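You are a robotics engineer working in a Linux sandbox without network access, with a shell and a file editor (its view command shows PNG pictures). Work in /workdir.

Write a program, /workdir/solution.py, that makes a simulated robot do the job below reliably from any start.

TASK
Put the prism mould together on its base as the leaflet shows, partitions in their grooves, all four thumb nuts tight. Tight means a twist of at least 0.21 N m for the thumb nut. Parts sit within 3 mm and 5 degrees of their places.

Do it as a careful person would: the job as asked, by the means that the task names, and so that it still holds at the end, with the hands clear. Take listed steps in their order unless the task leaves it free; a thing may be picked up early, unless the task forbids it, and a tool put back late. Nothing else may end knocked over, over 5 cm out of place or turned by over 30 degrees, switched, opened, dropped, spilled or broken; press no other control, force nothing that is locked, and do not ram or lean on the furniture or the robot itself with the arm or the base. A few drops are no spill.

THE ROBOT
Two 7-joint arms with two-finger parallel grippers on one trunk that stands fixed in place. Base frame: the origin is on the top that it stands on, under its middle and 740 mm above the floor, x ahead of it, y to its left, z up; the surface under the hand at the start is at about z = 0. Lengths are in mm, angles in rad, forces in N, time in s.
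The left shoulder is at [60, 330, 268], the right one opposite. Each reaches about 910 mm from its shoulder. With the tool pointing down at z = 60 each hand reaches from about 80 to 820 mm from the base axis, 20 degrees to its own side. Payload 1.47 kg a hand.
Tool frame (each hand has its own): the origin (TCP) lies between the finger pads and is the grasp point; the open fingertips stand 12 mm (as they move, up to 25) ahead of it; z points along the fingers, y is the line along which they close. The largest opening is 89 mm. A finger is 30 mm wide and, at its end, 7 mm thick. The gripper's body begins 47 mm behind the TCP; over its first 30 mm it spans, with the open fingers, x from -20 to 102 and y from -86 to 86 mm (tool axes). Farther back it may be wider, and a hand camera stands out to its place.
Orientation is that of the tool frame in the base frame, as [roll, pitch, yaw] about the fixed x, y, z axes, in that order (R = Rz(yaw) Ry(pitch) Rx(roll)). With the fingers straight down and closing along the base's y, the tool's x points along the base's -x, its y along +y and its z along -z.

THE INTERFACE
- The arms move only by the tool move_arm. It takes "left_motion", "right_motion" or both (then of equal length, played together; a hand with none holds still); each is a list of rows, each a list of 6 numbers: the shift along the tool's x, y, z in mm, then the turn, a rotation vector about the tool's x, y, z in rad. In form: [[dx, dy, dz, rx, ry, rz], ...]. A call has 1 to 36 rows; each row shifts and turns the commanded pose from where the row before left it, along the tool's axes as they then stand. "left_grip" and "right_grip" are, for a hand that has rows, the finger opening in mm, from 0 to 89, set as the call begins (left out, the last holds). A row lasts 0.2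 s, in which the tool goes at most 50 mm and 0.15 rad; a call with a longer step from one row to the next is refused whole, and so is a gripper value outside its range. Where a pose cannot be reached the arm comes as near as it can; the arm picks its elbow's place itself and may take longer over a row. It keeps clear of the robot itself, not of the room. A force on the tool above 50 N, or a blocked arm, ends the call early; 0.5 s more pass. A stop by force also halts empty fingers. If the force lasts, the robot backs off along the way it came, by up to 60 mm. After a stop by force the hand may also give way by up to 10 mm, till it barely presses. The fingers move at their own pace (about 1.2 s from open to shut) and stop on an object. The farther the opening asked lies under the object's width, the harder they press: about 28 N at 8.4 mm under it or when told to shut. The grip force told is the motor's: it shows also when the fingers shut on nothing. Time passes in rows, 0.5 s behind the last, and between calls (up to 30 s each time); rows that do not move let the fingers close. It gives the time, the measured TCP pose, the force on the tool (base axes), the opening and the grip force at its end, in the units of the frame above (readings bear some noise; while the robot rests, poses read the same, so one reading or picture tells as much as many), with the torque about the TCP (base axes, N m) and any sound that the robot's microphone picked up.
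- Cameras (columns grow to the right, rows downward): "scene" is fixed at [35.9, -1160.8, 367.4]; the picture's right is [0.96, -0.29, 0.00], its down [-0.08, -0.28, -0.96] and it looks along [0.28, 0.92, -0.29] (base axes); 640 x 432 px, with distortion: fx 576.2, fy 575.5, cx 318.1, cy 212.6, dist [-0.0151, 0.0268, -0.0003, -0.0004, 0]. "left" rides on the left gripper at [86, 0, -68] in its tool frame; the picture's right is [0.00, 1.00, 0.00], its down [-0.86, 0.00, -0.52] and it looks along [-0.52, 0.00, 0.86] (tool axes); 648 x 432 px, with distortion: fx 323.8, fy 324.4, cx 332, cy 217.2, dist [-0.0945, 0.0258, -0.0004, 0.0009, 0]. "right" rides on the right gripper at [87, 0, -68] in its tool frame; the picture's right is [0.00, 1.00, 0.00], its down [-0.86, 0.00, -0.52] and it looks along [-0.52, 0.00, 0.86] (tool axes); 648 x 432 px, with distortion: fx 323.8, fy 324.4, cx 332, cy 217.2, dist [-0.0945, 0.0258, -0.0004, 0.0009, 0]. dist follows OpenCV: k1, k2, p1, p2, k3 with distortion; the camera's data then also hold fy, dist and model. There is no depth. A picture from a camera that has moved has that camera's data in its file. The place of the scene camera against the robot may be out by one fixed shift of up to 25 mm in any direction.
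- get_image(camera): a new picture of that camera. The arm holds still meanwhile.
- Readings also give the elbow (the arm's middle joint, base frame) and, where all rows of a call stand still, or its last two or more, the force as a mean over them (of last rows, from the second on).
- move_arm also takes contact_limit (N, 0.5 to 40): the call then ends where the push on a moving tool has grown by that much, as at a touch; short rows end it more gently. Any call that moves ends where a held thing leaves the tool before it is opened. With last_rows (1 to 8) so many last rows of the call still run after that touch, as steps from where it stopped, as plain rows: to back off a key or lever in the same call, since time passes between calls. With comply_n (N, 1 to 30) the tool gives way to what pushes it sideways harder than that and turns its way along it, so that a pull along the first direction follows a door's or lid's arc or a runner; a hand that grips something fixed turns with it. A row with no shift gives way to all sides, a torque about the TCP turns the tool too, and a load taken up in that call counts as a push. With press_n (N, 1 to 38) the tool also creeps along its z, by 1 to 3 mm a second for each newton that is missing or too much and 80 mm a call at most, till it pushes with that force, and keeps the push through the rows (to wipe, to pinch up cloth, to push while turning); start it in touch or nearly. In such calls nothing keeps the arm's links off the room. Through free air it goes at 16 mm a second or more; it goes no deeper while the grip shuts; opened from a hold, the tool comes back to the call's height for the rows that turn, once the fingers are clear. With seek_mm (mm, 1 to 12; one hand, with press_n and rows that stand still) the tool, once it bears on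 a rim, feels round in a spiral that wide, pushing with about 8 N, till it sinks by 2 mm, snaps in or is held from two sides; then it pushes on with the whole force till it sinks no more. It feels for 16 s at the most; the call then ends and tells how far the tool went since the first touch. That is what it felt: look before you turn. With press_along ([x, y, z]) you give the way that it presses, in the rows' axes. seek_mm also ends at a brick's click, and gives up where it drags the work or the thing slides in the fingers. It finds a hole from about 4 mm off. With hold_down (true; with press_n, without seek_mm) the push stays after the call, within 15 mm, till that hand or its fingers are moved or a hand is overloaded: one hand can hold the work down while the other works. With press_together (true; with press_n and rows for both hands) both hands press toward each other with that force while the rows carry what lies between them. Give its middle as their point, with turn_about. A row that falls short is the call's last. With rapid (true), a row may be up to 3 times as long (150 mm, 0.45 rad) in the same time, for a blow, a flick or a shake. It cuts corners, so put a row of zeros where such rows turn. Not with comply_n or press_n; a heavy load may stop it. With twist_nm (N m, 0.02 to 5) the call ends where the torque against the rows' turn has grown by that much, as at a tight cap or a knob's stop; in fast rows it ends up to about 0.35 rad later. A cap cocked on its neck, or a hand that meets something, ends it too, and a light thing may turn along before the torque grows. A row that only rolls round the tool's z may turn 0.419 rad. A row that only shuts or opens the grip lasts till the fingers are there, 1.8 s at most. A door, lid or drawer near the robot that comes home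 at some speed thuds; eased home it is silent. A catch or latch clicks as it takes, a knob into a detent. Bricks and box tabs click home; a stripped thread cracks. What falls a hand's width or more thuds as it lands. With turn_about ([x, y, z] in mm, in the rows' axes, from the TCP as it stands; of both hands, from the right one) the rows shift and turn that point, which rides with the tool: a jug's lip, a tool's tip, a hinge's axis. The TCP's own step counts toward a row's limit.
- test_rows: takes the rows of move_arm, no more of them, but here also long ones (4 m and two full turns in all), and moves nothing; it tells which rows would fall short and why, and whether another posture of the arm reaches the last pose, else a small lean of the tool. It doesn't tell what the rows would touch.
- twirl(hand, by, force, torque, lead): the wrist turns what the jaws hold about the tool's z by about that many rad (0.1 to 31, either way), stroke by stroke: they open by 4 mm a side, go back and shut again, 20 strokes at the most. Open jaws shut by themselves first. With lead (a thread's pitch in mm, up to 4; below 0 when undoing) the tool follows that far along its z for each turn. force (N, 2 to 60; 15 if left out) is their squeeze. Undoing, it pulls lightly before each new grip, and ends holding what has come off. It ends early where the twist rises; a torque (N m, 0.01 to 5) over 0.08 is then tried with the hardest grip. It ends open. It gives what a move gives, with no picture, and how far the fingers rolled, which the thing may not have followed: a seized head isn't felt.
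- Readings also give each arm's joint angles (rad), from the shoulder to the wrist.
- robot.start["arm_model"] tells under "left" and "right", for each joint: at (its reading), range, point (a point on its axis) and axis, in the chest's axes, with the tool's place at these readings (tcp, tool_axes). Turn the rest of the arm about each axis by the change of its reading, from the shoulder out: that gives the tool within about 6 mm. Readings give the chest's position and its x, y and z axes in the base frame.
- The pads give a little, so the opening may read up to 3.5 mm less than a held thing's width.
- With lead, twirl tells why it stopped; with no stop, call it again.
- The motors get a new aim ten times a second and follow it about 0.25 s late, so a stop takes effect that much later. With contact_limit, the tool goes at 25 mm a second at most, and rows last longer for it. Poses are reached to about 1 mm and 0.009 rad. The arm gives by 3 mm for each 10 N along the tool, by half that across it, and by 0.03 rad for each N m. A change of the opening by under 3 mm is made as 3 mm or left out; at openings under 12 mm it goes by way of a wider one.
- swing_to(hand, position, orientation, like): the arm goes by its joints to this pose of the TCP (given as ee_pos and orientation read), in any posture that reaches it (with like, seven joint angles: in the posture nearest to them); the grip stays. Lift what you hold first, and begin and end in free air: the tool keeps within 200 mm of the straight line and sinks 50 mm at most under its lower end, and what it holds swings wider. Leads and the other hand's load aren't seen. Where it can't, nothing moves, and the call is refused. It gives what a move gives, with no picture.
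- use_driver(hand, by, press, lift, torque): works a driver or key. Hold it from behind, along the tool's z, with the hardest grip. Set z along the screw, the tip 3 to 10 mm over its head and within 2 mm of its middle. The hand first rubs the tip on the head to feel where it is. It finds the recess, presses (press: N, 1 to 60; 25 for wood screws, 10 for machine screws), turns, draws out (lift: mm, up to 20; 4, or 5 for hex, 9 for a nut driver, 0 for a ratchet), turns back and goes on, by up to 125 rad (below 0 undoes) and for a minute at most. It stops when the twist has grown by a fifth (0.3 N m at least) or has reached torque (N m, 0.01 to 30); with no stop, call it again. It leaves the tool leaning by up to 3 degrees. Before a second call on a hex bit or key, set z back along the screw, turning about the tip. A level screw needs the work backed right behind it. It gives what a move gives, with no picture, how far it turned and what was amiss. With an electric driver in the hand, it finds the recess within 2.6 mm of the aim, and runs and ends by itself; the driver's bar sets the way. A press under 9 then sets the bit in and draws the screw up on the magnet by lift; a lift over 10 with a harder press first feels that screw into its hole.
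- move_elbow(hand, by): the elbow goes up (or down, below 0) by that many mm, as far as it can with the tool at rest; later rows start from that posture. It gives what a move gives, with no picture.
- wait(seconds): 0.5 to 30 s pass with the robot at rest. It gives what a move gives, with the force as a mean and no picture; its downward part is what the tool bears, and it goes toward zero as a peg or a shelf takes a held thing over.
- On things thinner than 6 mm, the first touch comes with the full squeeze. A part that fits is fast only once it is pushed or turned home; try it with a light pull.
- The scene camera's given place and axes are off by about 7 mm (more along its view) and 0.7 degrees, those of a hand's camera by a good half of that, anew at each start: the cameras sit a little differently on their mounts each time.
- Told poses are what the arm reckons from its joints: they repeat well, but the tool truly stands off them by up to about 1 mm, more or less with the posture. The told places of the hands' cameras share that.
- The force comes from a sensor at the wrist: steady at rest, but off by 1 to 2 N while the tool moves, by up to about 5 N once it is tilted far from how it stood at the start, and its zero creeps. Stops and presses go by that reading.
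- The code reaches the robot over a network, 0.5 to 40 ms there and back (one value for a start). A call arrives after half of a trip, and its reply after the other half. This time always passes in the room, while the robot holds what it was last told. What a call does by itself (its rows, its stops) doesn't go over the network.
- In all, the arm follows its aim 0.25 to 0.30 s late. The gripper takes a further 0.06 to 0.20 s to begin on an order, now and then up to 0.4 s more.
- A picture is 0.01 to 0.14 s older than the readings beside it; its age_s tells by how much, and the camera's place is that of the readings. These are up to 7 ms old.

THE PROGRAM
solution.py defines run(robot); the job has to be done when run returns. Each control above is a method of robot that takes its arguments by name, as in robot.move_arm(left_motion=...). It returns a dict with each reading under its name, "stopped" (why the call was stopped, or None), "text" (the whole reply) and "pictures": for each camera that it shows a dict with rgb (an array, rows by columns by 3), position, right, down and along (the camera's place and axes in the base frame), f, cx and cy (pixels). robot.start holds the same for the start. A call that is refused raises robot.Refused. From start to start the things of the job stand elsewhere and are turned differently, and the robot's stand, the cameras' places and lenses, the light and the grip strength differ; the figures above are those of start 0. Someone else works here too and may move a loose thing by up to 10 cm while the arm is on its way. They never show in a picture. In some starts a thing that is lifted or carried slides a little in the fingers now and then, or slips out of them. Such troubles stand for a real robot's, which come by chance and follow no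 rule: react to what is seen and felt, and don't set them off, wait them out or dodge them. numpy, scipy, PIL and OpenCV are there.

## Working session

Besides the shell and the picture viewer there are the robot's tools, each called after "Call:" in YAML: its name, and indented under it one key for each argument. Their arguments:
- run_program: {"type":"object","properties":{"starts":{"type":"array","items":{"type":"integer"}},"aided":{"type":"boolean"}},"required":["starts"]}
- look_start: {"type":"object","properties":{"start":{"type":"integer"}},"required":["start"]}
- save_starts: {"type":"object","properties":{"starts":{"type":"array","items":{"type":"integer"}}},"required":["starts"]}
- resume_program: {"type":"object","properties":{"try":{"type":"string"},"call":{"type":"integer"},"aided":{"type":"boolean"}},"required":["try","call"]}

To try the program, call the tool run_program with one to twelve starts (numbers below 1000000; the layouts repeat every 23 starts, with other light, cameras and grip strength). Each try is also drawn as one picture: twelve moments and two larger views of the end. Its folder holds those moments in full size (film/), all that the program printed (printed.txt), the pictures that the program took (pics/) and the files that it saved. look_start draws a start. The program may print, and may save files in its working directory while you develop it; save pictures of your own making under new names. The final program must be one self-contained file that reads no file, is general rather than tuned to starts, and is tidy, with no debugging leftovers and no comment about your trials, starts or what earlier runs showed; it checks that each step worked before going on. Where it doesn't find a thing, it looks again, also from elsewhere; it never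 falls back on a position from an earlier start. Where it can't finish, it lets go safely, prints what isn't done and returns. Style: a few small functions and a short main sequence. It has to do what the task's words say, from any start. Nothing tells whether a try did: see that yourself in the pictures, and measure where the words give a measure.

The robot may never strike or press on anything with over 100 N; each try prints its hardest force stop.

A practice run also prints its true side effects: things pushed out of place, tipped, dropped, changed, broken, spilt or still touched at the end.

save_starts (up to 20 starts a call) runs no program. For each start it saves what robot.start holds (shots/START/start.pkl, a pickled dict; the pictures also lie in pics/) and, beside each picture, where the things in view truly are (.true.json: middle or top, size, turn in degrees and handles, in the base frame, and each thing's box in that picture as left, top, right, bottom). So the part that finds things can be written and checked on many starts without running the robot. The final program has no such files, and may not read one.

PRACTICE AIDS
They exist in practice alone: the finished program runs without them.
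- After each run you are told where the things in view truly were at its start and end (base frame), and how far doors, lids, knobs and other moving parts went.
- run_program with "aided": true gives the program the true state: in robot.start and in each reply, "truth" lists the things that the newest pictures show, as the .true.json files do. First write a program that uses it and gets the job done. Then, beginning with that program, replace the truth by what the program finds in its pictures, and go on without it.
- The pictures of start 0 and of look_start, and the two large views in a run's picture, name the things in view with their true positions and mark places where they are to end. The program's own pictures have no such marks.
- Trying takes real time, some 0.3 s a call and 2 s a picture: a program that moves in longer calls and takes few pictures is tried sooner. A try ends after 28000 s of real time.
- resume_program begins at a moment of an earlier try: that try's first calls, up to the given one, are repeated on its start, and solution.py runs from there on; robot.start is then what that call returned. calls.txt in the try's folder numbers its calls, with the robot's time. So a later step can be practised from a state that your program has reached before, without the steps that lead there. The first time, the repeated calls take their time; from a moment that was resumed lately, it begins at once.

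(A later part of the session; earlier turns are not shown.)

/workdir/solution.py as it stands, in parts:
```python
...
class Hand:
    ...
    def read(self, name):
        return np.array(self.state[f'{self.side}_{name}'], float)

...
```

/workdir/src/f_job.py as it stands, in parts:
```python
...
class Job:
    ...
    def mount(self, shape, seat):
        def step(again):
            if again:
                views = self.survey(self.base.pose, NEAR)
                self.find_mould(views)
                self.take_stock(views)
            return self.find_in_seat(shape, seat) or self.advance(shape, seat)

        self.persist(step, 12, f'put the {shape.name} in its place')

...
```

```bash
cd /workdir && cat src/d_arm.py src/e_hand.py
```

```text
# ---------------------------------------------------------------- the arm's kinematics

def segment_distance(points, a, b):
    along = np.clip(((points - a) * (b - a)).sum(-1) / ((b - a) ** 2).sum(-1), 0, 1)
    return norm(points - a - along[..., None] * (b - a), axis=-1)


class Arm:
    """The joints of one arm; every method takes many postures (rows of joint angles) at once."""

    def __init__(self, start, side):
        model, chest = start['arm_model'][side], np.eye(4)
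        chest[:3, :3], chest[:3, 3] = np.transpose(start['chest axes']), start['chest position']
        self.zero, (self.low, self.high) = np.array(model['at']), np.transpose(model['range'])
        self.points = apply(chest, np.array(model['point']))
        self.axes = np.array(model['axis']) @ chest[:3, :3].T
        self.axes /= norm(self.axes, axis=1)[:, None]
        self.tool = chest @ pose(model['tcp'], Rotation.from_matrix(np.transpose(model['tool_axes'])).as_rotvec())
        self.shoulder, self.foot = self.points[1], self.points[1] * (1, 1, 0)

    def forward(self, q):
        """The tool's poses, and a point on each joint's axis with that axis."""
        T, points, axes = np.tile(np.eye(4), (len(q), 1, 1)), [], []
        for point, axis, angle in zip(self.points, self.axes, (q - self.zero).T):
            points.append(T[:, :3, :3] @ point + T[:, :3, 3]), axes.append(T[:, :3, :3] @ axis)
            joint = np.tile(np.eye(4), (len(q), 1, 1))
            joint[:, :3, :3] = Rotation.from_rotvec(angle[:, None] * axis).as_matrix()
            joint[:, :3, 3] = point - joint[:, :3, :3] @ point
            T = T @ joint
        return T @ self.tool, np.stack(points, 1), np.stack(axes, 1)

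    def jacobian(self, q):
        """The tool's poses, and how each joint moves the tool."""
        T, points, axes = self.forward(q)
        return T, np.concatenate([np.cross(axes, T[:, None, :3, 3] - points) / 300, axes], 2)

    def solve(self, q, goals, rounds):
        """Brings the tool to the goals by the least joint motion, as the robot does; tells where that worked."""
        for _ in range(rounds):
            T, J = self.jacobian(q)
            turn = Rotation.from_matrix(goals[:, :3, :3] @ T[:, :3, :3].transpose(0, 2, 1)).as_rotvec()
            error = np.c_[(goals - T)[:, :3, 3] / 300, turn]
            change = (J @ np.linalg.solve(J.transpose(0, 2, 1) @ J + 1e-4 * np.eye(6), error[..., None]))[..., 0]
            q = q + change / np.maximum(1, 2 * np.abs(change).max(1))[:, None]
        return q, norm(error, axis=1) < 0.004

    def postures(self, goals, tries):
        """Many postures with the elbow up for each goal: the postures, and the goal that each belongs to."""
        which = np.arange(max(tries, 24 * len(goals))) % len(goals)
        q = RANDOM.uniform(self.low, self.high, (len(which), 7))
        q[:, 1], q[:, 3] = 0.4 * q[:, 1], 1.2 + 0.5 * q[:, 3]
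        q, reached = self.solve(q, np.array(goals)[which], 24)
        middle = (self.low + self.high) / 2
        q = wrapped(q - middle) + middle
        _, shoulder, _, elbow, _, wrist, _ = self.forward(q)[1][..., 2].T
        good = reached & (self.slack(q) > 0.05) & (elbow > np.minimum(shoulder, (shoulder + wrist) / 2) + 40)
        return q[good], which[good]

    def slack(self, q):
        """How far the joints are from their ends."""
        return np.minimum(q - self.low, self.high - q).min(1)

    def agility(self, q):
        """How far the arm is from a singular posture, near which its joints turn unforeseeably."""
        return np.linalg.svd(self.jacobian(q)[1], compute_uv=False)[:, -1]

    def clearance(self, q, opening, load, tall):
        """How far the arm keeps from its own links, the trunk's post and the tall things' points."""
        T, points, axes = self.forward(q)
        balls = [(0, 0, z, 49) for z in (-250, -210, -170)] + [(92, 0, -75, 25), (-45, 0, -115, 16)]
        for s in (-1, 1):
            balls += [(0, 15 * s, -125, 53), (0, 15 * s, -85, 53), (0, s * opening / 2, 5, 24),
                      (0, s * (opening / 2 + 20), -45, 24)]
        balls = np.array(balls + [(*p, 10) for p in load])
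        forearm = np.stack([points[:, 3] + s * (points[:, 5] - points[:, 3]) for s in (1, 0.8, 0.55, 0.3, 0)], 1)
        centres = np.concatenate([balls[:, :3] @ T[:, :3, :3].transpose(0, 2, 1) + T[:, None, :3, 3], forearm], 1)
        radii = np.r_[balls[:, 3], 50, 60, 60, 70, 80]
        side, upper, neck = axes[:, 1:2], axes[:, 2:3], 0.45 * self.foot + 0.55 * self.shoulder
        links = [(self.foot, neck, 61), (neck, self.shoulder - 11 * side, 58),
                 (self.shoulder - 11 * side, self.shoulder + 57 * side, 58),
                 (self.shoulder + 57 * side, self.shoulder + 29 * side + 150 * upper, 50)]
        gaps = [(segment_distance(centres, a, b) - radii - r)[:, :-4].min(1) for a, b, r in links]
        gaps.append((norm(centres[..., :2], axis=-1) - radii - 65).min(1))
        if len(tall):
            arm = [0, 1, 2, -5, -4, -3, -2, -1]
            gaps.append((cKDTree(tall).query(centres[:, arm], distance_upper_bound=200)[0] - radii[arm] - 10).min(1))
        return np.min(gaps, 0)


# ---------------------------------------------------------------- moving a hand

class Trouble(Exception):
    """A step didn't work."""


class Refusal(Trouble):
    """The robot won't make a move."""


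class OutOfReach(Trouble):
    """There is no way to take a part where it rests."""


STILL = [0.0] * 6
TRAVEL_HEIGHT, FREE_HEIGHT = 210, 300


def back(T, distance):
    """A tool pose drawn back along the fingers."""
    return T @ pose(-distance * Z)


class Hand:
    """One arm with its gripper and camera. `world` lists the things known, `state` holds the newest readings."""

    def __init__(self, robot, side, state, world):
        self.robot, self.side, self.state, self.world = robot, side, state, world
        self.arm, self.lens = Arm(robot.start, side), Lens()
        self.held, self.hold, self.way_to_rest = None, None, []
        self.entry, self.shunned = None, []

    def read(self, name):
        return np.array(self.state[f'{self.side}_{name}'], float)

    @property
    def tool(self):
        return pose(self.read('ee_pos'), Rotation.from_euler('xyz', self.read('orientation')).as_rotvec())

    @property
    def opening(self):
        return float(self.read('gripper_width'))

    def call(self, control, **arguments):
        """Uses a control of the robot, keeps its readings and watches the held part."""
        try:
            reply = getattr(self.robot, control)(**arguments)
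        except self.robot.Refused as refusal:
            raise Refusal(f'{control} was refused ({refusal})') from None
        self.state.update(reply)
        if self.held:
            self.held.pose = self.tool @ self.hold
            if 'left the tool' in (reply['stopped'] or '') or self.opening < 5:
                lost, self.held = self.held, None
                lost.doubted = True
                raise Trouble(f'the {lost.shape.name} slipped out of the fingers')
        return reply

    def play(self, rows, grip=None, **options):
        """Plays rows of motion; tells why they ended early, if they did."""
        if grip is not None:
            options[f'{self.side}_grip'] = float(grip)
        for first in range(0, len(rows), 36):
            options[f'{self.side}_motion'] = np.array(rows[first:first + 36], float).tolist()
            reply = self.call('move_arm', **options)
            if reply['stopped'] or 'short by' in reply['text']:
                return reply['stopped'] or 'out of reach'
        return None

    def rows(self, goals, step, turn=0.13):
        rows, here = [], self.tool
        for goal in goals:
            count = int(max(norm((goal - here)[:3, 3]) / step, norm(turn_of(inv(here) @ goal)) / turn)) + 1
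            for there in between(here, goal, count):
                rows.append(np.r_[(inv(here) @ there)[:3, 3], turn_of(inv(here) @ there)])
                here = there
        return rows

    def move(self, *goals, grip=None):
        """Goes straight through the goals, in free air; gently with a part in the fingers."""
        for way in (goals, goals[-1:]):
            rows = (self.rows(way, 16, 0.1) if self.held else self.rows(way, 35)) + [STILL]
            if stopped := self.play(rows, grip):
                raise Trouble(f'the {self.side} hand was stopped on its way ({stopped})')
            if norm((self.tool - goals[-1])[:3, 3]) < 4:
                return
        raise Trouble(f"the {self.side} hand didn't get there")

    def rise(self, height=TRAVEL_HEIGHT):
        """Opens the fingers and goes up to a height, or as far as the arm can."""
        self.play(self.rows([self.above(self.tool, height)], 35) + [STILL], 89)

    def settle(self, goal):
        """Goes to a pose exactly. The arm ignores very small changes, so each correction is made by a detour."""
        for _ in range(5):
            self.move(moved(goal, 3 * Z) @ pose(turn=0.04 * Z), goal)
            off = inv(goal) @ self.tool
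            if norm(off[:2, 3]) < 0.55 and abs(turn_of(off)[2]) < 0.0035:
                return

    def feel(self, goal, limit):
        """Goes slowly toward the goal; tells whether a touch ended the way."""
        return bool(self.play(self.rows([goal], 5), contact_limit=limit))

    def lower(self, height, limit):
        """Feels straight down to a height."""
        return self.feel(moved(self.tool, (height - self.tool[2, 3]) * Z), limit)

    def wiggle(self, radius):
        """Goes once round a small level circle and back to its middle."""
        angles = np.linspace(0, 2.5 * np.pi, 16)
        ring = [moved(self.tool, radius * np.array([np.cos(a), np.sin(a), 0])) for a in angles]
        self.play(self.rows(ring + [self.tool], 5) + [STILL])

    def roll(self, angle, count, twist):
        """Rolls about the fingers' axis in so many rows; tells whether a rise of the twist ended that."""
        return bool(self.play([[0, 0, 0, 0, 0, angle / count]] * count, twist_nm=twist))

    def twist(self):
        return -self.read('moment') @ self.tool[:3, 2]

    def bears(self):
        """The weight that the wrist carries."""
        return -self.read('wrist_force')[2]

    def grip(self, opening):
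        self.play([STILL], np.clip(opening, 0, 89))

    def reach_round(self, thing, T):
        """Brings the open fingers to a pose round a thing."""
        self.move(back(T, 32))
        if self.feel(T, 6) and norm((self.tool - T)[:3, 3]) > 3:
            raise Trouble(f'the fingers met something on the way to the {thing.shape.name}')

    def clasp(self, thing, grasp):
        self.reach_round(thing, thing.pose @ grasp.pose)
        self.grip(0)
        note('gripped', self.opening, self.read('grip_force'), self.read('wrist_force'), self.tool, thing.pose @ grasp.pose)
        if abs(self.opening - grasp.width + 1) > 3:
            raise Trouble(f'the fingers missed the {thing.shape.name}')
        self.held, self.hold = thing, inv(grasp.pose)
        self.hold[(0, 2), 3] += (inv(self.tool) @ thing.pose @ grasp.pose)[(0, 2), 3]

    def let_go(self, margin):
        self.held = None
        self.grip(self.opening + margin)

    def set_down(self):
        """Takes the held part to where it can rest on the table, and leaves it there."""
        way = self.way_to_rest
        off = [norm((T - self.tool)[:3, 3]) + 100 * norm(turn_of(inv(T) @ self.tool)) - k for k, T in enumerate(way)]
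        self.move(*way[np.argmin(off) + 1:-1], moved(way[-1], 20 * Z))
        self.lower(way[-1][2, 3] - 6, 6)
        self.let_go(14)
        self.move(back(self.tool, 40), moved(back(self.tool, 40), 40 * Z))

    def look(self):
        picture = self.robot.get_image(camera=self.side)['pictures'][self.side]
        return View(picture, self.lens, Thing(fingers(self.opening), self.tool))

    def room(self, poses, opening, load=None, without=()):
        """The least gap that the gripper, and a load (shape, pose in the hand), leave to the table and things."""
        cloud, least = np.vstack([apply(t.pose, t.shape.cloud) for t in self.world if t not in without]), 60.0
        bodies = [(gripper(round(opening)), np.eye(4))] + ([load] if load else [])
        for T, (shape, hold) in itertools.product(poses, bodies):
            near = apply(inv(T @ hold), cloud)
            near = near[shape.bounds.distance(near) < least]
            least = min(least, shape.distance(near).min(initial=60), 6 * shape.lowest(T @ hold) + 9)
        return least

    def clearance(self, q, opening, load=None):
        corners = list(itertools.product(*np.c_[load[0].bounds.lo, load[0].bounds.hi])) if load else []
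        tall = [apply(t.pose, t.shape.cloud) for t in self.world if t.shape is LEAFLET]
        return self.arm.clearance(q, opening, apply(load[1], np.array(corners)) if load else [],
                                  np.vstack(tall) if tall else [])

    def plan(self, routes, opening, load=None, tries=800):
        """Postures from which the arm can follow routes (equally long lists of poses): (cost, route number, posture)."""
        if not routes:
            return []
        q, which = self.arm.postures([route[-1] for route in routes], tries)
        dense = np.array([[route[-1]] + [T for a, b in zip(route[::-1], route[-2::-1]) for T in between(a, b, 3)]
                          for route in routes])
        least = np.tile((40, 0.45, 0.4), (len(q), 1))
        for goals in dense.transpose(1, 0, 2, 3):
            if len(q):
                q, reached = self.arm.solve(q, goals[which], 4)
                margins = np.c_[self.clearance(q, opening, load), self.arm.slack(q), self.arm.agility(q)]
                good = reached & (margins > (2, 0.07, 0)).all(1)
                q, which, least = q[good], which[good], np.minimum(least, margins)[good]
        if not len(q):
            return []
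        tight = ((25, 0.25, 0.4) / (least + (5, 0, 0))).sum(1)
        way = np.abs(q - self.read('joint angles')) @ (0.3, 0.2, 0.2, 0.1, 0.4, 0.3, 0.1)
        low_elbow = np.maximum(0, 500 - self.arm.forward(q)[1][:, 3, 2]) / 80
        shunned = sum(4 * (np.abs(q - old).max(1) < 0.35) for old in self.shunned)
        return cheapest(zip(tight + way + low_elbow + shunned, which, q))

    def clear_swing(self, a, b, lane, floor):
        """Whether the joints can go evenly from one posture to another, with the hand high up or near a lane."""
        q = steps(a, b + 1e-9, 0.09)
        T = self.arm.forward(q)[0]
        place, body = T[:, :3, 3], np.vstack([apply(P, gripper(round(self.opening)).cloud[::5]) for P in T])
        return (place[:, 2].min() > max(floor, min(place[0, 2], place[-1, 2]) - 42)
                and segment_distance(place, place[0], place[-1]).max() < 170
                and segment_distance(body[body[:, 2] < FREE_HEIGHT, :2], *lane).max(initial=0) < 180
                and T[:, 2, 2].max() < 0
                and (gaps := self.clearance(q, self.opening)).min() > min(0, gaps[0] - 3)
                and self.room(T[1:-1], self.opening) > 25)

    def swing(self, goal, floor=0):
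        """Takes the empty hand to a posture: directly, or by way of postures higher up. Tells whether it got there."""
        nodes, blocked = np.array([self.read('joint angles'), goal]), set()
        clear, here, lane = set(), 0, self.arm.forward(nodes + [[0], [1e-6]])[0][:, :2, 3]
        for _ in range(1000):
            length = np.abs(nodes[:, None] - nodes).max(2) + 0.3 * norm(nodes[:, None] - nodes, axis=2) + 0.5
            for leg in blocked:
                length[leg] = length[leg[::-1]] = 0
            after = shortest_path(length, indices=1, return_predecessors=True)[1]
            way = [here]
            while after[way[-1]] >= 0:
                way.append(after[way[-1]])
            if way[-1] != 1:
                if len(nodes) > 120:
                    return False
                nodes = np.vstack([nodes, self.waypoints(nodes[[here, 1]])])
                continue
            for leg in zip(way, way[1:]):
                if leg not in clear and not self.clear_swing(*nodes[list(leg)], lane, floor):
                    blocked.add(leg)
                    break
                clear.add(leg)
            else:
                if not self.swing_directly(nodes[way[1]]):
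                    blocked.add((here, way[1]))
                elif way[1] == 1:
                    return True
                else:
                    here = way[1]
        return False

    def waypoints(self, ends):
        """Free postures high above the way between two postures."""
        q = ends[0] + RANDOM.uniform(-0.15, 1.15, (300, 1)) * (ends[1] - ends[0]) + RANDOM.normal(0, 0.3, (300, 7))
        goals = self.arm.forward(q)[0]
        goals[:, 2, 3] = np.maximum(goals[:, 2, 3], RANDOM.uniform(260, 420, len(q)))
        for T in goals:
            T[:3, :3] = pose(turn=RANDOM.uniform(0, 1) * np.cross(T[:3, 2], -Z))[:3, :3] @ T[:3, :3]
        q, reached = self.arm.solve(q, goals, 8)
        return q[reached & (self.arm.slack(q) > 0.1) & (self.clearance(q, self.opening) > 25)][:50]

    def swing_directly(self, q):
        T = self.arm.forward(q[None])[0][0]
        try:
            reply = self.call('swing_to', hand=self.side, position=T[:3, 3].tolist(), like=q.tolist(),
                              orientation=Rotation.from_matrix(T[:3, :3]).as_euler('xyz').tolist())
        except Refusal:
            return False
        if reply['stopped']:
            raise Trouble(f"the {self.side} arm was stopped on its way ({reply['stopped']})")
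        return True

    def enter(self, routes, options, floor=0):
        """Swings to the start of the best route that the robot agrees it can follow; gives its number."""
        tried = []
        for _, k, q in options:
            if len(tried) < 6 and all(np.abs(q - old).max() > 0.35 for old in tried):
                tried.append(q)
                self.entry = q
                if self.swing(q, floor) and (len(routes[k]) == 1 or self.can_follow(routes[k][1:])):
                    return k
        raise Trouble(f'the {self.side} arm finds no way there')

    def can_follow(self, goals):
        """Asks the robot whether the arm gets through the goals; if not, the posture it set out from is shunned."""
        rows = np.array(self.rows(goals, 150, 0.6)[:36]).tolist()
        text = self.robot.test_rows(**{f'{self.side}_motion': rows})['text']
        if 'fall short' in text:
            note('test', text[:300])
            self.shunned.append(self.entry)
        return 'fall short' not in text

    def above(self, T, height=TRAVEL_HEIGHT):
        """A pose raised to a height at least, and kept at a handy distance from the arm's own column."""
        out = (T[:3, 3] - self.arm.foot) * (1, 1, 0)
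        return moved(T, max(0, height - T[2, 3]) * Z + out * (np.clip(norm(out), 235, 660) / norm(out) - 1))

    def bearing(self, T):
        """The direction and the distance of a pose from the arm's column, and the heading of the fingers."""
        x, y, _ = T[:3, 3] - self.arm.foot
        return np.array([np.arctan2(y, x), np.hypot(x, y), np.arctan2(T[1, 1], T[0, 1])])

    def arc(self, A, B, roll, lag):
        """Six poses from A round the column to B while the wrist rolls; the first `lag` steps only go in or out."""
        (direction, distance, _), (swing, further, _) = self.bearing(A), self.bearing(B) - self.bearing(A)
        swing = wrapped(swing)
        tilt, poses = turn_of(inv(A) @ pose(turn=-(swing + roll) * Z) @ B), []
        for k in range(6):
            s, out = max(0, (k - lag) / (5 - lag)), min(1, k / (lag or 5))
            T = pose(turn=s * (swing + roll) * Z) @ A @ pose(turn=s * tilt)
            T[:3, 3] = apply(pose(self.arm.foot, (direction + s * swing) * Z),
                             np.array([distance + out * further, 0, A[2, 3] + s * (B - A)[2, 3]]))
            poses.append(T)
        return poses

    def look_at(self, spot, distance, headings=None, leans=(0.35, 0.0, -0.3), floor=0):
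        """Takes a picture of a spot from the handiest side; None where it is out of reach."""
        ray, routes, price = np.array([-0.39, 0, 0.92]), [], []
        headings = np.arange(0, 6.2, np.pi / 4) if headings is None else headings
        for lean, heading in itertools.product(leans, headings):
            T = downward(heading, lean)
            T = moved(T, spot - T[:3, :3] @ (CAMERA + distance * ray))
            if self.room([T], 89) > 30:
                routes.append([T]), price.append(5 * abs(lean - leans[0]))
        try:
            self.enter(routes, cheapest((c + price[k], k, q) for c, k, q in self.plan(routes, 89)), floor)
        except Trouble:
            return None
        self.play([STILL])
        return self.look()

    def park(self):
        """Lifts the hand and takes it aside, away from the other arm."""
        aside = self.arm.foot + (190, np.sign(self.arm.foot[1]) * 260, 400)
        if norm(self.tool[:3, 3] - aside) > 20:
            self.rise(340)
            routes = [[downward(heading, 0, aside)] for heading in np.arange(0, 6.2, np.pi / 4)]
            self.enter(routes, self.plan(routes, 89), floor=FREE_HEIGHT - 10)
```

```bash
cd /workdir && cat src/a_geometry.py src/b_shapes.py; cat build.py; cat dev/hooks.py dev/run_a.py
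```

```text
"""Puts the prism mould together: end plates, partitions, hopper, sleeves and thumb nuts."""
import collections
import contextlib
import functools
import itertools

import cv2
import numpy as np
from scipy.sparse.csgraph import shortest_path
from scipy.spatial import cKDTree
from scipy.spatial.transform import Rotation

# ---------------------------------------------------------------- geometry (mm, rad)

inv, norm = np.linalg.inv, np.linalg.norm
X, Y, Z = np.eye(3)
RANDOM = np.random.default_rng(0)


def pose(place=(0, 0, 0), turn=(0, 0, 0)):
    """The 4 x 4 pose at a place, turned by a rotation vector."""
    T = np.eye(4)
    T[:3, :3] = Rotation.from_rotvec(turn).as_matrix()
    T[:3, 3] = place
    return T


def apply(T, points):
    return points @ T[:3, :3].T + T[:3, 3]


def turn_of(T):
    return Rotation.from_matrix(T[:3, :3]).as_rotvec()


def wrapped(angle):
    return (angle + np.pi) % (2 * np.pi) - np.pi


def cheapest(options):
    return sorted(options, key=lambda option: option[0])


def steps(a, b, spacing):
    """Points from a to b, both included, at most `spacing` apart."""
    return np.linspace(a, b, int(np.ceil(norm(np.subtract(b, a)) / spacing)) + 1)


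class Box:
    def __init__(self, xs, ys, zs):
        self.lo, self.hi = np.sort([xs, ys, zs]).T.astype(float)

    def distance(self, points):
        d = np.maximum(self.lo - points, points - self.hi)
        return norm(np.maximum(d, 0), axis=-1) + np.minimum(d.max(-1), 0)

    def crossed(self, points, rays):
        """Which of the stretches from the points along the rays pass through the solid."""
        rays = np.where(np.abs(rays) < 1e-9, 1e-9, rays)
        a, b = (self.lo - points) / rays, (self.hi - points) / rays
        return np.minimum(a, b).max(1).clip(0) < np.maximum(a, b).min(1).clip(None, 1)

    def edges(self, eye, spacing):
        """Points on the edges, each with the edge's direction."""
        for k, (i, j) in enumerate(((1, 2), (0, 2), (0, 1))):
            for a, b in itertools.product((self.lo, self.hi), repeat=2):
                n = max(1, round((self.hi[k] - self.lo[k]) / spacing))
                p = np.zeros((n, 3))
                p[:, k] = self.lo[k] + (self.hi[k] - self.lo[k]) * (np.arange(n) + 0.5) / n
                p[:, i], p[:, j] = a[i], b[j]
                yield np.c_[p, np.tile(np.eye(3)[k], (n, 1))]


class Board:
    """A thin board that leans back, with the middle of its lower edge near the origin."""

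    def __init__(self, width, height, slope):
        self.box, self.stance = Box((-width / 2, width / 2), (0, height), (-3, 0)), pose(5 * Z, slope * X)
        self.face = apply(self.stance, np.mgrid[-width / 2:width / 2:30j, 0:height:22j, :1].reshape(3, -1).T)
        self.lo, self.hi = self.face.min(0) - 3, self.face.max(0) + 3

    def distance(self, points):
        return self.box.distance(apply(inv(self.stance), points))

    def crossed(self, points, rays):
        return self.box.crossed(apply(inv(self.stance), points), rays @ self.stance[:3, :3])

    def edges(self, eye, spacing):
        for e in self.box.edges(eye, 2 * spacing):
            yield np.c_[apply(self.stance, e[:, :3]), e[:, 3:] @ self.stance[:3, :3].T]


class Tube:
    """An upright cylinder with a bore."""

    def __init__(self, x, y, radius, zs, bore=0.0):
        self.middle, self.radius, self.bore = np.array([x, y, 0.0]), radius, bore
        self.lo, self.hi = np.array([x - radius, y - radius, zs[0]]), np.array([x + radius, y + radius, zs[1]])

    def distance(self, points):
        r, z = norm((points - self.middle)[..., :2], axis=-1), points[..., 2]
        d = np.stack([np.maximum(r - self.radius, self.bore - r), np.maximum(self.lo[2] - z, z - self.hi[2])], -1)
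        return norm(np.maximum(d, 0), axis=-1) + np.minimum(d.max(-1), 0)

    def crossed(self, points, rays):
        rays = np.where(np.abs(rays) < 1e-9, 1e-9, rays)
        a, b = (self.lo[2] - points[:, 2]) / rays[:, 2], (self.hi[2] - points[:, 2]) / rays[:, 2]
        first, last = np.minimum(a, b).clip(0), np.maximum(a, b).clip(None, 1)
        p, d = (points - self.middle)[:, :2], rays[:, :2]
        nearest = np.clip(-(p * d).sum(1) / (d * d).sum(1), first, last)
        off = [norm(p + t[:, None] * d, axis=1) for t in (nearest, first, last)]
        return (first < last) & (off[0] < self.radius) & (np.maximum(off[1], off[2]) > self.bore + 0.05)

    def edges(self, eye, spacing):
        for r, z in itertools.product({self.radius, self.bore} - {0}, (self.lo[2], self.hi[2])):
            a = np.linspace(0, 2 * np.pi, max(12, int(9 * r / spacing)), endpoint=False)
            yield np.c_[self.middle[:2] + r * np.c_[np.cos(a), np.sin(a)], z + 0 * a, -np.sin(a), np.cos(a), 0 * a]
        x, y, _ = eye - self.middle
        if np.hypot(x, y) > 2 * self.radius:
            z = steps(self.lo[2] + 1.5, self.hi[2] - 1.5, spacing)[:, None]
            for a in np.arctan2(y, x) + np.array([-1, 1]) * np.arccos(self.radius / np.hypot(x, y)):
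                yield np.c_[self.middle + self.radius * np.array([np.cos(a), np.sin(a), 0]) + z * Z, 0 * z + Z]


def downward(heading, lean=0.0, place=(0, 0, 0)):
    """A tool pose with the fingers down and the camera looking along `heading`; `lean` raises the camera."""
    return pose(place, heading * Z) @ pose(turn=lean * Y) @ pose(turn=np.pi * Y)


def moved(T, shift):
    return pose(shift) @ T


def between(A, B, count):
    """`count` poses on the straight way from A to B, with B but without A."""
    turn = turn_of(inv(A) @ B)
    return [moved(A, s * (B - A)[:3, 3]) @ pose(turn=s * turn) for s in np.arange(1, count + 1) / count]


# ---------------------------------------------------------------- the parts

class Shape:
    """A kind of thing, made of solids. Its origin is the middle of its underside."""

    def __init__(self, name, solids, colour=None, tops_only=True):
        self.name, self.solids, self.colour, self.tops_only = name, solids, colour, tops_only
        lo, hi = np.min([s.lo for s in solids], 0), np.max([s.hi for s in solids], 0)
        self.bounds, self.height = Box(*np.c_[lo, hi]), hi[2]
        self.cloud = np.vstack([e[:, :3] for s in solids for e in s.edges(1e4 * X, 8)])

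    def distance(self, points):
        return np.min([s.distance(points) for s in self.solids], 0)

    def lowest(self, T):
        return apply(T, self.cloud)[:, 2].min()

    def flipped(self, T):
        """The pose that fills the same room upside down. Only on a nut, by its collar, does that show."""
        return T @ pose(self.height * Z, np.pi * Y)

    def crossed(self, points, rays):
        hit = self.bounds.crossed(points, rays)
        if hit.any():
            hit[hit] = np.any([s.crossed(points[hit], rays[hit]) for s in self.solids], 0)
        return hit

    def edges(self, eye, upright):
        """The edge points that show well in a picture, without the seams between solids."""
        found = []
        for solid in self.solids:
            e = np.vstack(list(solid.edges(eye, 2.5)))
            if self.tops_only and upright:
                e = e[(e[:, 2] > solid.hi[2] - 0.01) | ((e[:, 5] > 0.5) & (solid.hi[2] - solid.lo[2] > 50))]
            for other in self.solids:
                if other is not solid:
                    e = e[other.distance(e[:, :3]) > 0.5]
            found.append(e)
        return np.vstack(found)


class Thing:
    def __init__(self, shape, T):
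        self.shape, self.pose, self.doubted = shape, T, False

    @property
    def place(self):
        return self.pose[:3, 3]

    @property
    def upright(self):
        return self.pose[2, 2] > 0.8

    @property
    def upside_down(self):
        return self.pose[2, 2] < -0.8


FLOOR, STUD_TOP = 15, 102
STUDS = [(96, 86), (-96, 86), (-96, -86), (96, -86)]
GROOVES = (-75, -25, 25, 75)
RIBS = np.reshape([-88] + [x + side for x in GROOVES for side in (-5.5, 5.5)] + [88], (-1, 2))

BASE = Shape('base', [Box((-117.8, 117.8), (-105.8, 105.8), (3, FLOOR))]
             + [Tube(x, y, 4, (FLOOR, STUD_TOP - 0.6)) for x, y in STUDS], 'dark', tops_only=False)
PLATE = Shape('end plate', [Box((-88, 88), (-5.9, 2), (0, 40))] + [Box(xs, (2, 5.9), (0, 40)) for xs in RIBS]
              + [Tube(x, 0, 8.8, zs, bore) for x in (-96, 96) for zs, bore in (((0, 39), 4.5), ((39, 40), 5.5))],
              'steel')
PARTITION = Shape('partition', [Box((-82.9, 82.9), (-4.9, 4.9), (0, 40))], 'steel')
HOPPER = Shape('hopper', [Box((x - 3, x + 3), (-80, 80), (0, 25)) for x in GROOVES]
               + [Box((-78, 78), (80 * s, 85 * s), (0, 25)) for s in (-1, 1)]
               + [Box((-86, 86), (80 * s, 92 * s), (0, 6)) for s in (-1, 1)]
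               + [Tube(x, y, 10.9, (0, 6), 4.6) for x, y in STUDS], 'yellow')
SLEEVE = Shape('sleeve', [Tube(0, 0, 8.9, (0, 26), 4.4)], 'black', tops_only=False)
NUT = Shape('thumb nut', [Tube(0, 0, 9, (0, 4), 5.2), Tube(0, 0, 13.7, (4, 16), 4.2)], 'brass', tops_only=False)
COLLAR = Shape('collar', NUT.solids[:1], tops_only=False)
LEAFLET = Shape('leaflet', [Board(420, 300, np.pi / 3)], 'paper', tops_only=False)
LEAFLET.cloud = LEAFLET.solids[0].face
COLUMN = Shape('column', [Tube(0, 0, 64, (0, 14)), Tube(0, 0, 52, (14, 320))])
CAMERA = np.array([87, 0, -68])

# How a part rests on a level surface when it has fallen over.
LYING = {PLATE: [pose((0, 20 * s, 8.8), s * np.pi / 2 * X) for s in (1, -1)],
         PARTITION: [pose((0, 20, 4.9), np.pi / 2 * X)],
         SLEEVE: [pose((13, 0, 8.9), -np.pi / 2 * Y)],
         NUT: [pose((8, 0, 13.7), -np.pi / 2 * Y)]}


def fingertip(opening):
    """How far the fingertips stand ahead of the TCP; their links swing forward as they close."""
    return np.sqrt(55 ** 2 - (opening / 2 - 9) ** 2) - 30.5


def fingers(opening):
    tip, half, solids = fingertip(opening), opening / 2, []
    for s in (-1, 1):
        solids += [Box((-15, 15), (s * half, s * (half + 7)), (tip - 17, tip)),
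                   Box((-15, 15), (s * half, s * (half + 13)), (tip - 50, tip - 17)),
                   Box((-16, 16), (s * (half + 2), s * (half + 26)), (tip - 62, tip - 42)),
                   Box((-20, 20), (s * (half + 5), s * (half + 45)), (tip - 95, tip - 57))]
    return Shape('fingers', solids)


@functools.cache
def gripper(opening):
    return Shape('gripper', fingers(opening).solids + [
        Box((-43, 43), (-60, 60), (-160, -65)), Box((60, 108), (-26, 26), (-110, -51)), Box((30, 95), (-15, 15), (-160, -80))])
import sys,glob,re
src=''.join(open(f).read() for f in sorted(glob.glob('/workdir/src/*.py')))
if not sys.argv[1:]:
    src=''.join(l for l in src.splitlines(True) if not re.match(r'\s*note\(',l) and not l.rstrip().endswith('# dev'))
for extra in sys.argv[1:]: src+='\n\n'+open(extra).read()
open('/workdir/solution.py','w').write(src)
import pickle as _pk, time as _tm, zlib as _zl
np.set_printoptions(suppress=True, linewidth=200, precision=2)
VIEWS=[]
def log(*a):
    with open('log.txt','a') as f: print(*a,file=f)
_look=Hand.look
def look2(self):
    v=_look(self); v.no=len(VIEWS)
    VIEWS.append(dict(pic=v.data,side=self.side,tool=self.tool,opening=self.opening,error=self.lens.error.copy(),table=self.lens.table,clock=self.state['clock'],
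        world=[(t.shape.name,t.pose.copy()) for t in self.world if t.shape.name!='gripper'],held=self.held and self.world.index(self.held)))
    return v
Hand.look=look2
_sd=Hand.swing_directly
def sd2(self,q,*a):
    c=self.state['clock']; q0=self.read('joint angles'); ok=_sd(self,q,*a)
    log('   swing',self.side,'ok' if ok else 'REFUSED',q,self.tool[:3,3].round(),'dev %.2f'%np.abs(self.read('joint angles')-q).max(),'dq %.2f t %.1f'%(np.abs(q-q0).max(),self.state['clock']-c)); return ok
Hand.swing_directly=sd2
def dump(**extra):
    _pk.dump(dict(views=VIEWS,**extra),open('views.pkl','wb'))
def note(*a):
    out=[]; a=list(a)
    while a:
        x=a.pop(0)
        if getattr(x,'shape',None)==(4,4) and a and getattr(a[0],'shape',None)==(4,4):
            y=a.pop(0); d=inv(x)@y; out.append('D%s r%s'%(np.round(d[:3,3],2),np.round(turn_of(d)*1000,1)))
        elif isinstance(x,(float,np.floating)): out.append('%.2f'%x)
        else: out.append(str(x))
    log('[v%d c%d]'%(len(VIEWS)-1,CALLS[0]),*out)
CALLS=[0]; VERBOSE=False
def counted(robot):
    class R:
        def __getattr__(s,n):
            f=getattr(robot,n)
            if n in ('start','Refused'): return f
            def g(*a,**k):
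                r=f(*a,**k); CALLS[0]+=1
                if n=='move_arm' and (VERBOSE or 'short' in r['text']):
                    sd='left' if 'left_motion' in k else 'right'
                    log('  c%d'%CALLS[0],len(k[sd+'_motion']),'rows',r['stopped'],'|',' '.join(l for l in r['text'].split('\n') if not l.startswith(('left','right','chest','clock')) or 'short' in l)[:500],np.array(r[sd+'_ee_pos']),np.array(r[sd+'_joint angles']))
                return r
            return g
    return R()
def snapshot(job,name):
    _pk.dump(dict(call=CALLS[0],world=[(t.shape.name,t.pose) for t in job.world],mould=[job.world.index(t) for t in job.mould],
       yard=job.yard,side=job.hand.side,lens=[(h.lens.error,h.lens.table) for h in job.hands],held=job.hand.held and job.world.index(job.hand.held),hold=job.hand.hold,
       start={k:v for k,v in job.hand.robot.start.items() if k!='pictures'}),open('snap_%s.pkl'%name,'wb'))
    log('#### snapshot',name,'call',CALLS[0],'clock',job.hand.state['clock'])
def restore(robot,path):
    S=_pk.load(open(path,'rb')); SH={s.name:s for s in globals().values() if isinstance(s,Shape)}
    for k,v in S['start'].items(): robot.start.setdefault(k,v)
    now=dict(robot.start); 
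    for k in ('arm_model','chest axes','chest position'): robot.start[k]=S['start'][k]
    job=Job(robot); job.world[:]=[Thing(SH[n],T) for n,T in S['world']]; job.mould=[job.world[k] for k in S['mould']]; job.base=job.mould[0]
    for h,(e,t) in zip(job.hands,S['lens']): h.lens.error,h.lens.table=e,t
    job.yard=S['yard'] if 'yard' in S else cv2.convexHull(np.float32([p[:2] for p in S['homes']])); job.hand=[h for h in job.hands if h.side==S['side']][0]
    if S['held']: job.hand.held,job.hand.hold=job.world[S['held']],S['hold']
    CALLS[0]=S['call']; job.hand.play([STILL])
    return job
SHARE=[0]; _fit=fit
def fit(*a,**k):
    SHARE[0]=_fit(*a,**k); return SHARE[0]
TIGHTEN=True
LAST=15
def go(job,first):
    t=_tm.time()
    try:
        if first is None: job.get_bearings()
        for k,(shape,seat) in list(enumerate(SEATS))[first or 0:LAST]:
            snapshot(job,str(k))
            job.mount(shape,seat)
            if shape is NUT and TIGHTEN: job.tighten(job.mould[-1])
        print('DONE')
    except Trouble as e: print('GAVE UP',e)
    finally: dump(); print('real %.0f s'%(_tm.time()-t))
def run(robot): go(Job(counted(robot)),None)
```

```bash
cd /workdir && cat src/c_vision.py
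```

```text
# ---------------------------------------------------------------- seeing

def pixels(image, uv):
    uv = uv.astype(np.float32)
    return cv2.remap(image, uv[..., 0], uv[..., 1], cv2.INTER_LINEAR)


class View:
    """A picture of a hand's camera. `lens.error` corrects the camera's told place."""

    def __init__(self, picture, lens, fingers):
        self.data, self.lens, self.fingers = picture, lens, fingers
        axes = np.array([picture['right'], picture['down'], picture['along']]).T
        self.told = pose(picture['position'], Rotation.from_matrix(axes).as_rotvec())
        self.image = cv2.GaussianBlur(picture['rgb'].astype(np.float32), (0, 0), 0.6)
        self.grain = np.median(norm(self.image[2:] - self.image[:-2], axis=2)) / 2

    @property
    def camera(self):
        return self.told @ self.lens.error

    def project(self, points):
        """The pixels of points given in the base frame; far off the picture for those out of view."""
        p = apply(inv(self.camera), points)
        k1, k2, p1, p2, k3 = self.data['dist']
        x, y = np.clip(np.moveaxis(p[..., :2] / np.maximum(p[..., 2:], 1e-3), -1, 0), -1.6, 1.6)
        r = x * x + y * y
        bend = 1 + r * (k1 + r * (k2 + r * k3))
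        return np.stack([self.data['f'] * (x * bend + 2 * p1 * x * y + p2 * (r + 2 * x * x)) + self.data['cx'],
                         self.data['fy'] * (y * bend + 2 * p2 * x * y + p1 * (r + 2 * y * y)) + self.data['cy']], -1)

    def edges(self, thing, world):
        """The edge points of a thing (its own frame) that this view should show."""
        eye = self.camera[:3, 3]
        e = thing.shape.edges(apply(inv(thing.pose), eye), thing.upright)
        uv = self.project(apply(thing.pose, e[:, :3]))
        e = e[((uv > 5) & (uv < np.array(self.image.shape[1::-1]) - 6)).all(1)]
        for other in [self.fingers, thing] + [t for t in world if t is not thing]:
            p = apply(inv(other.pose) @ thing.pose, e[:, :3])
            rays = apply(inv(other.pose), eye) - p
            e = e[~other.shape.crossed(p + 0.4 * rays / norm(rays, axis=1)[:, None], rays)]
        return e

    def trace(self, points, directions, reach):
        """Looks across each expected edge for the real one: the normals, offsets (px) and weights."""
        uv = self.project(points)
        along = self.project(points + 0.1 * directions) - uv
        along /= norm(along, axis=1)[:, None] + 1e-12
        normal = along[:, ::-1] * (1, -1)
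        offsets = np.arange(-reach - 1, reach + 1.1, 0.5)
        line = uv[:, None] + offsets[:, None] * normal[:, None]
        profile = sum(pixels(self.image, line + k * along[:, None]) for k in (-1, 0, 1)) / 3
        slope = norm(profile[:, 2:] - profile[:, :-2], axis=2)
        before, peak, after = slope[:, :-2], slope[:, 1:-1], slope[:, 2:]
        strength = np.clip(peak - 2 * self.grain - 1, 0, None) * (peak > before) * (peak >= after)
        merit = strength / (strength + 15) * np.exp(-0.5 * (offsets[2:-2] / reach) ** 2)
        best = np.arange(len(uv)), merit.argmax(1)
        bend = np.minimum(before - 2 * peak + after, -1e-6)[best]
        offset = offsets[2:-2][best[1]] + np.clip(0.25 * (before - after)[best] / bend, -0.3, 0.3)
        return normal, offset, strength[best] / (strength[best] + 8)

    def free_of(self, things):
        """1 for the pixels that show neither one of the things nor the fingers, else 0."""
        free = np.ones(self.image.shape[:2], np.float32)
        for thing in [self.fingers] + things:
            for solid in thing.shape.solids:
                points = apply(thing.pose, np.vstack(list(solid.edges(1e4 * X, 15)))[:, :3])
                uv = self.project(points[apply(inv(self.camera), points)[:, 2] > 20])
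                if len(uv):
                    cv2.fillConvexPoly(free, cv2.convexHull(uv.round().astype(np.int32)), 0)
        return free

    def strange_edges(self, known):
        """How far each pixel lies from an edge that no known thing explains."""
        edges = cv2.Canny(self.image.astype(np.uint8), 30, 70, L2gradient=True)
        edges[cv2.erode(self.free_of([t for t in known if t.shape is LEAFLET]), np.ones((7, 7))) == 0] = 0
        for thing in known:
            for uv in self.project(apply(thing.pose, self.edges(thing, known)[:, :3])):
                cv2.circle(edges, uv.round().astype(int).tolist(), 3, 0, -1)
        return cv2.distanceTransform(255 - edges, cv2.DIST_L2, 3)

    def colour(self, name, known):
        """How much each pixel looks like a material (0 to 1), and which pixels no known thing explains."""
        image, free = cv2.GaussianBlur(self.image, (0, 0), 0.7) + 8, self.free_of(known)
        blue = np.log(image[..., 2] / image[..., 0]) - self.lens.table[0]
        light = np.log(image[..., :2].mean(2)) - self.lens.table[1]
        cue = {'paper': (blue - 0.04) / 0.08, 'steel': (blue - 0.08) / 0.16, 'yellow': (-blue - 0.15) / 0.25,
               'brass': np.maximum((-blue - 0.12) / 0.2, (light - 0.3) / 0.2),
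               'dark': (-light - 0.25) / 0.25,
               'black': (-light - 0.55) / 0.35}[name]
        return cue.clip(0, 1) * free, free


class Lens:
    """What is learnt about a hand's camera: the error of its mount, and how it shows the table's colour."""

    def __init__(self):
        self.error, self.table = np.eye(4), None

    def learn_table(self, views):
        image = np.vstack([cv2.blur(v.image, (7, 7))[:260:4, ::4].reshape(-1, 3) for v in views]) + 8
        blue, light = np.log(image[:, 2] / image[:, 0]), np.log(image[:, :2].mean(1))
        warm = blue < np.percentile(blue, 25) + 0.06
        self.table = np.median(blue[warm]), np.median(light[warm])


STANDING, ASLANT = (6, 6, 0.4, 0.002, 0.002, 0.08), (4, 4, 4, 0.08, 0.08, 0.08)


def fit(things, views, world, spread=STANDING, frame=None, reach=6, lens=None):
    """Moves the things as one until their edges lie on those in the views; gives the share of edges that do.

    `spread` is how far they may be off (shift, turn) in `frame`. With `lens`, its error is fitted too.
    """
    if frame is None:
        frame = things[0].pose if things[0].upright else pose(things[0].place)
    spread = np.r_[spread, [4] * 3, [0.012] * 3] if lens else np.array(spread, float)
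    total, share = np.zeros(len(spread)), 0.0
    schedule = [r for r in (reach, reach, 0.7 * reach, 0.5 * reach, 0.3 * reach) if r > 2.5] + [2.5, 2, 1.5, 1.5]
    for count, reach in enumerate(schedule):
        if count in (0, len(schedule) - 3):
            marks = [(view, thing, view.edges(thing, world)) for view in views for thing in things]
            marks = [mark for mark in marks if len(mark[2])]
            if sum(len(mark[2]) for mark in marks) < 12:
                return 0.0
        rows, offsets, weights = [], [], []
        for view, thing, edges in marks:
            points = apply(thing.pose, edges[:, :3])
            normal, offset, weight = view.trace(points, edges[:, 3:] @ thing.pose[:3, :3].T, reach)
            uv = view.project(points)
            gain = np.stack([((view.project(points + 0.01 * d) - uv) * normal).sum(1) / 0.01 for d in (X, Y, Z)], 1)
            columns = []
            for sign, F in ((1, frame), (-1, view.camera))[:len(spread) // 6]:
                g = sign * gain @ F[:3, :3]
                columns += [g, np.cross(apply(inv(F), points), g)]
            rows.append(np.hstack(columns) * spread), offsets.append(offset), weights.append(weight)
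        J, offset, weight = np.vstack(rows), np.concatenate(offsets), np.concatenate(weights)
        change = np.zeros(len(spread))
        for _ in range(5):
            w = weight / (1 + ((offset - J @ change) / (0.3 * reach)) ** 2)
            change = np.linalg.solve((J.T * w) @ J + np.eye(len(spread)), (J.T * w) @ offset - total)
        share = np.mean((np.abs(offset - J @ change) < 1) * np.minimum(1, 3 * weight))
        total, change = total + change, change * spread
        for thing in things:
            thing.pose = frame @ pose(change[:3], change[3:6]) @ inv(frame) @ thing.pose
        if lens:
            lens.error = lens.error @ pose(change[6:9], change[9:])
    return share


def pattern(shape, stance, cell):
    """Points (x, y, z, weight) on a shape's top, weighted up, and just around it, weighted down."""
    lo, hi = apply(stance, shape.cloud).min(0) - 33, apply(stance, shape.cloud).max(0) + 33
    x, y = (a.ravel() for a in np.meshgrid(np.arange(lo[0], hi[0], cell / 2), np.arange(lo[1], hi[1], cell / 2)))
    if shape is LEAFLET:
        points = np.c_[x, y, np.round(y / 50) * 50 * np.sqrt(3) + 5]
        level = (np.abs(y - np.round(y / 50) * 50) < 5) & (y > -10) & (y < 125)
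        inside = level & (np.abs(x) < 205) & (y > 0)
        around = (level & (np.abs(x) > 215)) | ((y < -5) & (y > -24))
    else:
        z = 1.55 * stance[2, 3] or (FLOOR if shape is BASE else shape.height)
        points = np.c_[x, y, z + 0 * x]
        gap = shape.distance(apply(inv(stance), points - 0.3 * Z))
        inside, around = gap < 0, (gap > 0.5 * cell) & (gap < 3 * cell)
        if shape is SLEEVE:
            around = (gap > 8) & (gap < 16)
    return np.vstack([np.c_[points[m], np.full(m.sum(), sign / m.sum())] for m, sign in ((inside, 1), (around, -1))])


def candidates(shape, stance, views, known, middle, radius, count):
    """The likeliest poses of a shape that rests within a radius of a place, by its colour, with their scores."""
    cell = {BASE: 4, LEAFLET: 8}.get(shape, 2)
    template = pattern(shape, stance, cell)
    half = int(norm(template[:, :2], axis=1).max() / cell) + 2
    axis = np.arange(-radius // cell - half, radius // cell + half + 1) * cell
    grid = np.stack(np.meshgrid(middle[0] + axis, middle[1] + axis, middle[2:]), -1)[:, :, 0]
    colours = [np.dstack(view.colour(shape.colour, known)) for view in views]
    maps = {}
    for z in np.unique(template[:, 2]):
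        seen = sum(pixels(colour, view.project(grid + z * Z)) for view, colour in zip(views, colours))
        maps[z] = seen[..., 0] / np.maximum(seen[..., 1], 1)
    yaws = np.arange(0, (1 + (shape is LEAFLET)) * np.pi, 1.7 / half)
    best, best_yaw = np.full(grid.shape[:2], -1.0), np.zeros(grid.shape[:2])
    for yaw in yaws[:1] if shape in (SLEEVE, NUT) and not stance[2, 3] else yaws:
        score = 0
        for z, image in maps.items():
            level = template[template[:, 2] == z]
            kernel = np.zeros((2 * half + 1,) * 2, np.float32)
            index = np.round(apply(pose(turn=yaw * Z), level[:, :3])[:, 1::-1] / cell).astype(int) + half
            np.add.at(kernel, tuple(index.T), level[:, 3])
            score = score + cv2.filter2D(image, -1, kernel, borderType=cv2.BORDER_CONSTANT)
        best_yaw[score > best], best = yaw, np.maximum(best, score)
    best[norm((grid - middle)[..., :2], axis=-1) > radius] = -1
    found = []
    while len(found) < count and best.max() > 0.25:
        peak = np.unravel_index(best.argmax(), best.shape)
        found.append((best[peak], pose(grid[peak], best_yaw[peak] * Z) @ stance))
        best[shape.bounds.distance(apply(inv(found[-1][1]), grid)) < 7] = -1
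    return found


def by_colour(shape, views, known, middle, radius, count):
    """Poses at which parts of a shape may stand or lie on the table."""
    for stance in [pose()] + LYING.get(shape, []):
        for _, T in candidates(shape, stance, views, known, middle, radius, count + 6):
            yield T
            if shape in (SLEEVE, NUT):
                yield from (moved(T, 4.5 * way) for way in (X, Y, -X, -Y))
            elif shape is PLATE and not stance[2, 3]:
                yield T @ pose(turn=np.pi * Z)


def by_edges(shape, views, known, middle):
    """Poses at which a part may rest near a place, also on other things or aslant: those on unexplained edges."""
    corner = middle * (1, 1, 0) - (240, 240, 6)
    grid = corner + 3 * np.mgrid[:161, :161, :48].reshape(3, 161, -1).transpose(1, 2, 0)
    near = sum(pixels(1 / (1 + (view.strange_edges(known) / 2.5) ** 2), view.project(grid)) for view in views)
    near = np.pad(near.reshape(161, 161, 48)[1:-1, 1:-1, 1:-1], 1)

    def scores(guesses):
        turns = Rotation.from_euler('xyz', guesses[:, 3:]).as_matrix()
        cells = (((points - centre) @ turns.transpose(0, 2, 1) + guesses[:, None, :3]) / 3).round().astype(int)
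        return near.take(np.ravel_multi_index(cells.T, near.shape, mode='clip')).mean(0)

    for stance in [pose()] + LYING.get(shape, []):
        points = shape.edges(apply(inv(stance), 1e4 * Z), not stance[2, 3])
        points = apply(stance, RANDOM.permutation(points)[:80, :3])
        centre, best = points.mean(0), np.empty((0, 6))
        for _ in range(15):
            guesses = RANDOM.uniform((110, 110, 6, -0.7, -0.4, 0), (370, 370, 120, 0.7, 0.4, 2 * np.pi), (20000, 6))
            best = np.vstack([best, guesses[np.argsort(-scores(guesses))[:20]]])
        for size in np.geomspace(1, 0.1, 16):
            guesses = best + size * RANDOM.normal(0, (6, 6, 6, 0.2, 0.07, 0.07), (40, *best.shape))
            guesses[0] = best
            best = guesses[scores(guesses.reshape(-1, 6)).reshape(40, -1).argmax(0), np.arange(len(best))]
        for guess in best[np.argsort(-scores(best))[:16]]:
            T = pose(corner + guess[:3], Rotation.from_euler('xyz', guess[3:]).as_rotvec()) @ moved(stance, -centre)
            thing = Thing(shape, shape.flipped(T) if T[2, 2] < -0.5 else T)
            fit([thing], views, known, ASLANT, reach=3)
            yield thing.pose


def confirm(thing, views, world):
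    """Fits a thing to views from afar, and tells whether they show it: the more over 0.6, the surer."""
    reach = max(3.0, 1500 / norm(views[0].camera[:3, 3] - thing.place)) * (1 + 2 * (thing.shape is LEAFLET))
    share = fit([thing], views, world, reach=reach)
    count = sum(len(view.edges(thing, world)) for view in views)
    return share * count / (count + 25)


def detect(shape, poses, views, world, count):
    """Up to `count` things of a shape that the views show near some of the poses; those that rest level come first."""
    found, things = [], []
    for thing in [Thing(shape, P) for T in poses for P in [T] + (shape is NUT) * [shape.flipped(T)]]:
        sureness = confirm(thing, views, world)
        if sureness > 0.6:
            tilt, sunk = np.sort(np.abs(thing.pose[2, :3]))[1], max(0, -2 - shape.lowest(thing.pose))
            found.append((0.2 * tilt + 0.04 * sunk - sureness, thing))
    for _, thing in cheapest(found):
        if len(things) < count and all(overlap(thing, t) < (2 if t.shape is shape else 4) for t in world + things):
            things.append(thing)
    return things


def way_up_is_right(nut, view):
    """Whether the face of a nut that a close view shows has the collar, or lacks it, as its pose says."""
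    top_shows = apply(inv(nut.pose), view.camera[:3, 3])[2] > 10
    collar = Thing(COLLAR, nut.pose @ pose(20 * Z, np.pi * Y) if top_shows else nut.pose)
    return top_shows != (fit([collar], [view], [], (1, 1, 0.4, 0.002, 0.002, 0.002), reach=3) > 0.55)


def overlap(a, b):
    """How deep two things would lie in each other; -50 where they are far apart."""
    points = apply(inv(b.pose) @ a.pose, np.vstack([a.shape.cloud, 0.75 * a.shape.cloud + 0.125 * a.shape.height * Z]))
    points = points[b.shape.bounds.distance(points) < 50]
    return -b.shape.distance(points).min() if len(points) else -50
```

```bash
cd /workdir && sed -i "s/self.persist(step, 12, /self.persist(step, 20, /" src/f_job.py && python3 build.py dev/hooks.py dev/run_a.py && python3 -c "import ast;ast.parse(open('solution.py').read())" && grep -n "persist(" solution.py; df -h /workdir | tail -1; du -sh runs
```

```text
1487:    def persist(self, step, tries, aim):
1508:        self.persist(step, 20, f'put the {shape.name} in its place')
1563:        self.persist(lambda again: self.screw_down(nut), 3, 'tighten the thumb nut')
/dev/vda        252G  6.8G   75G   9% /
5.4G	runs
```

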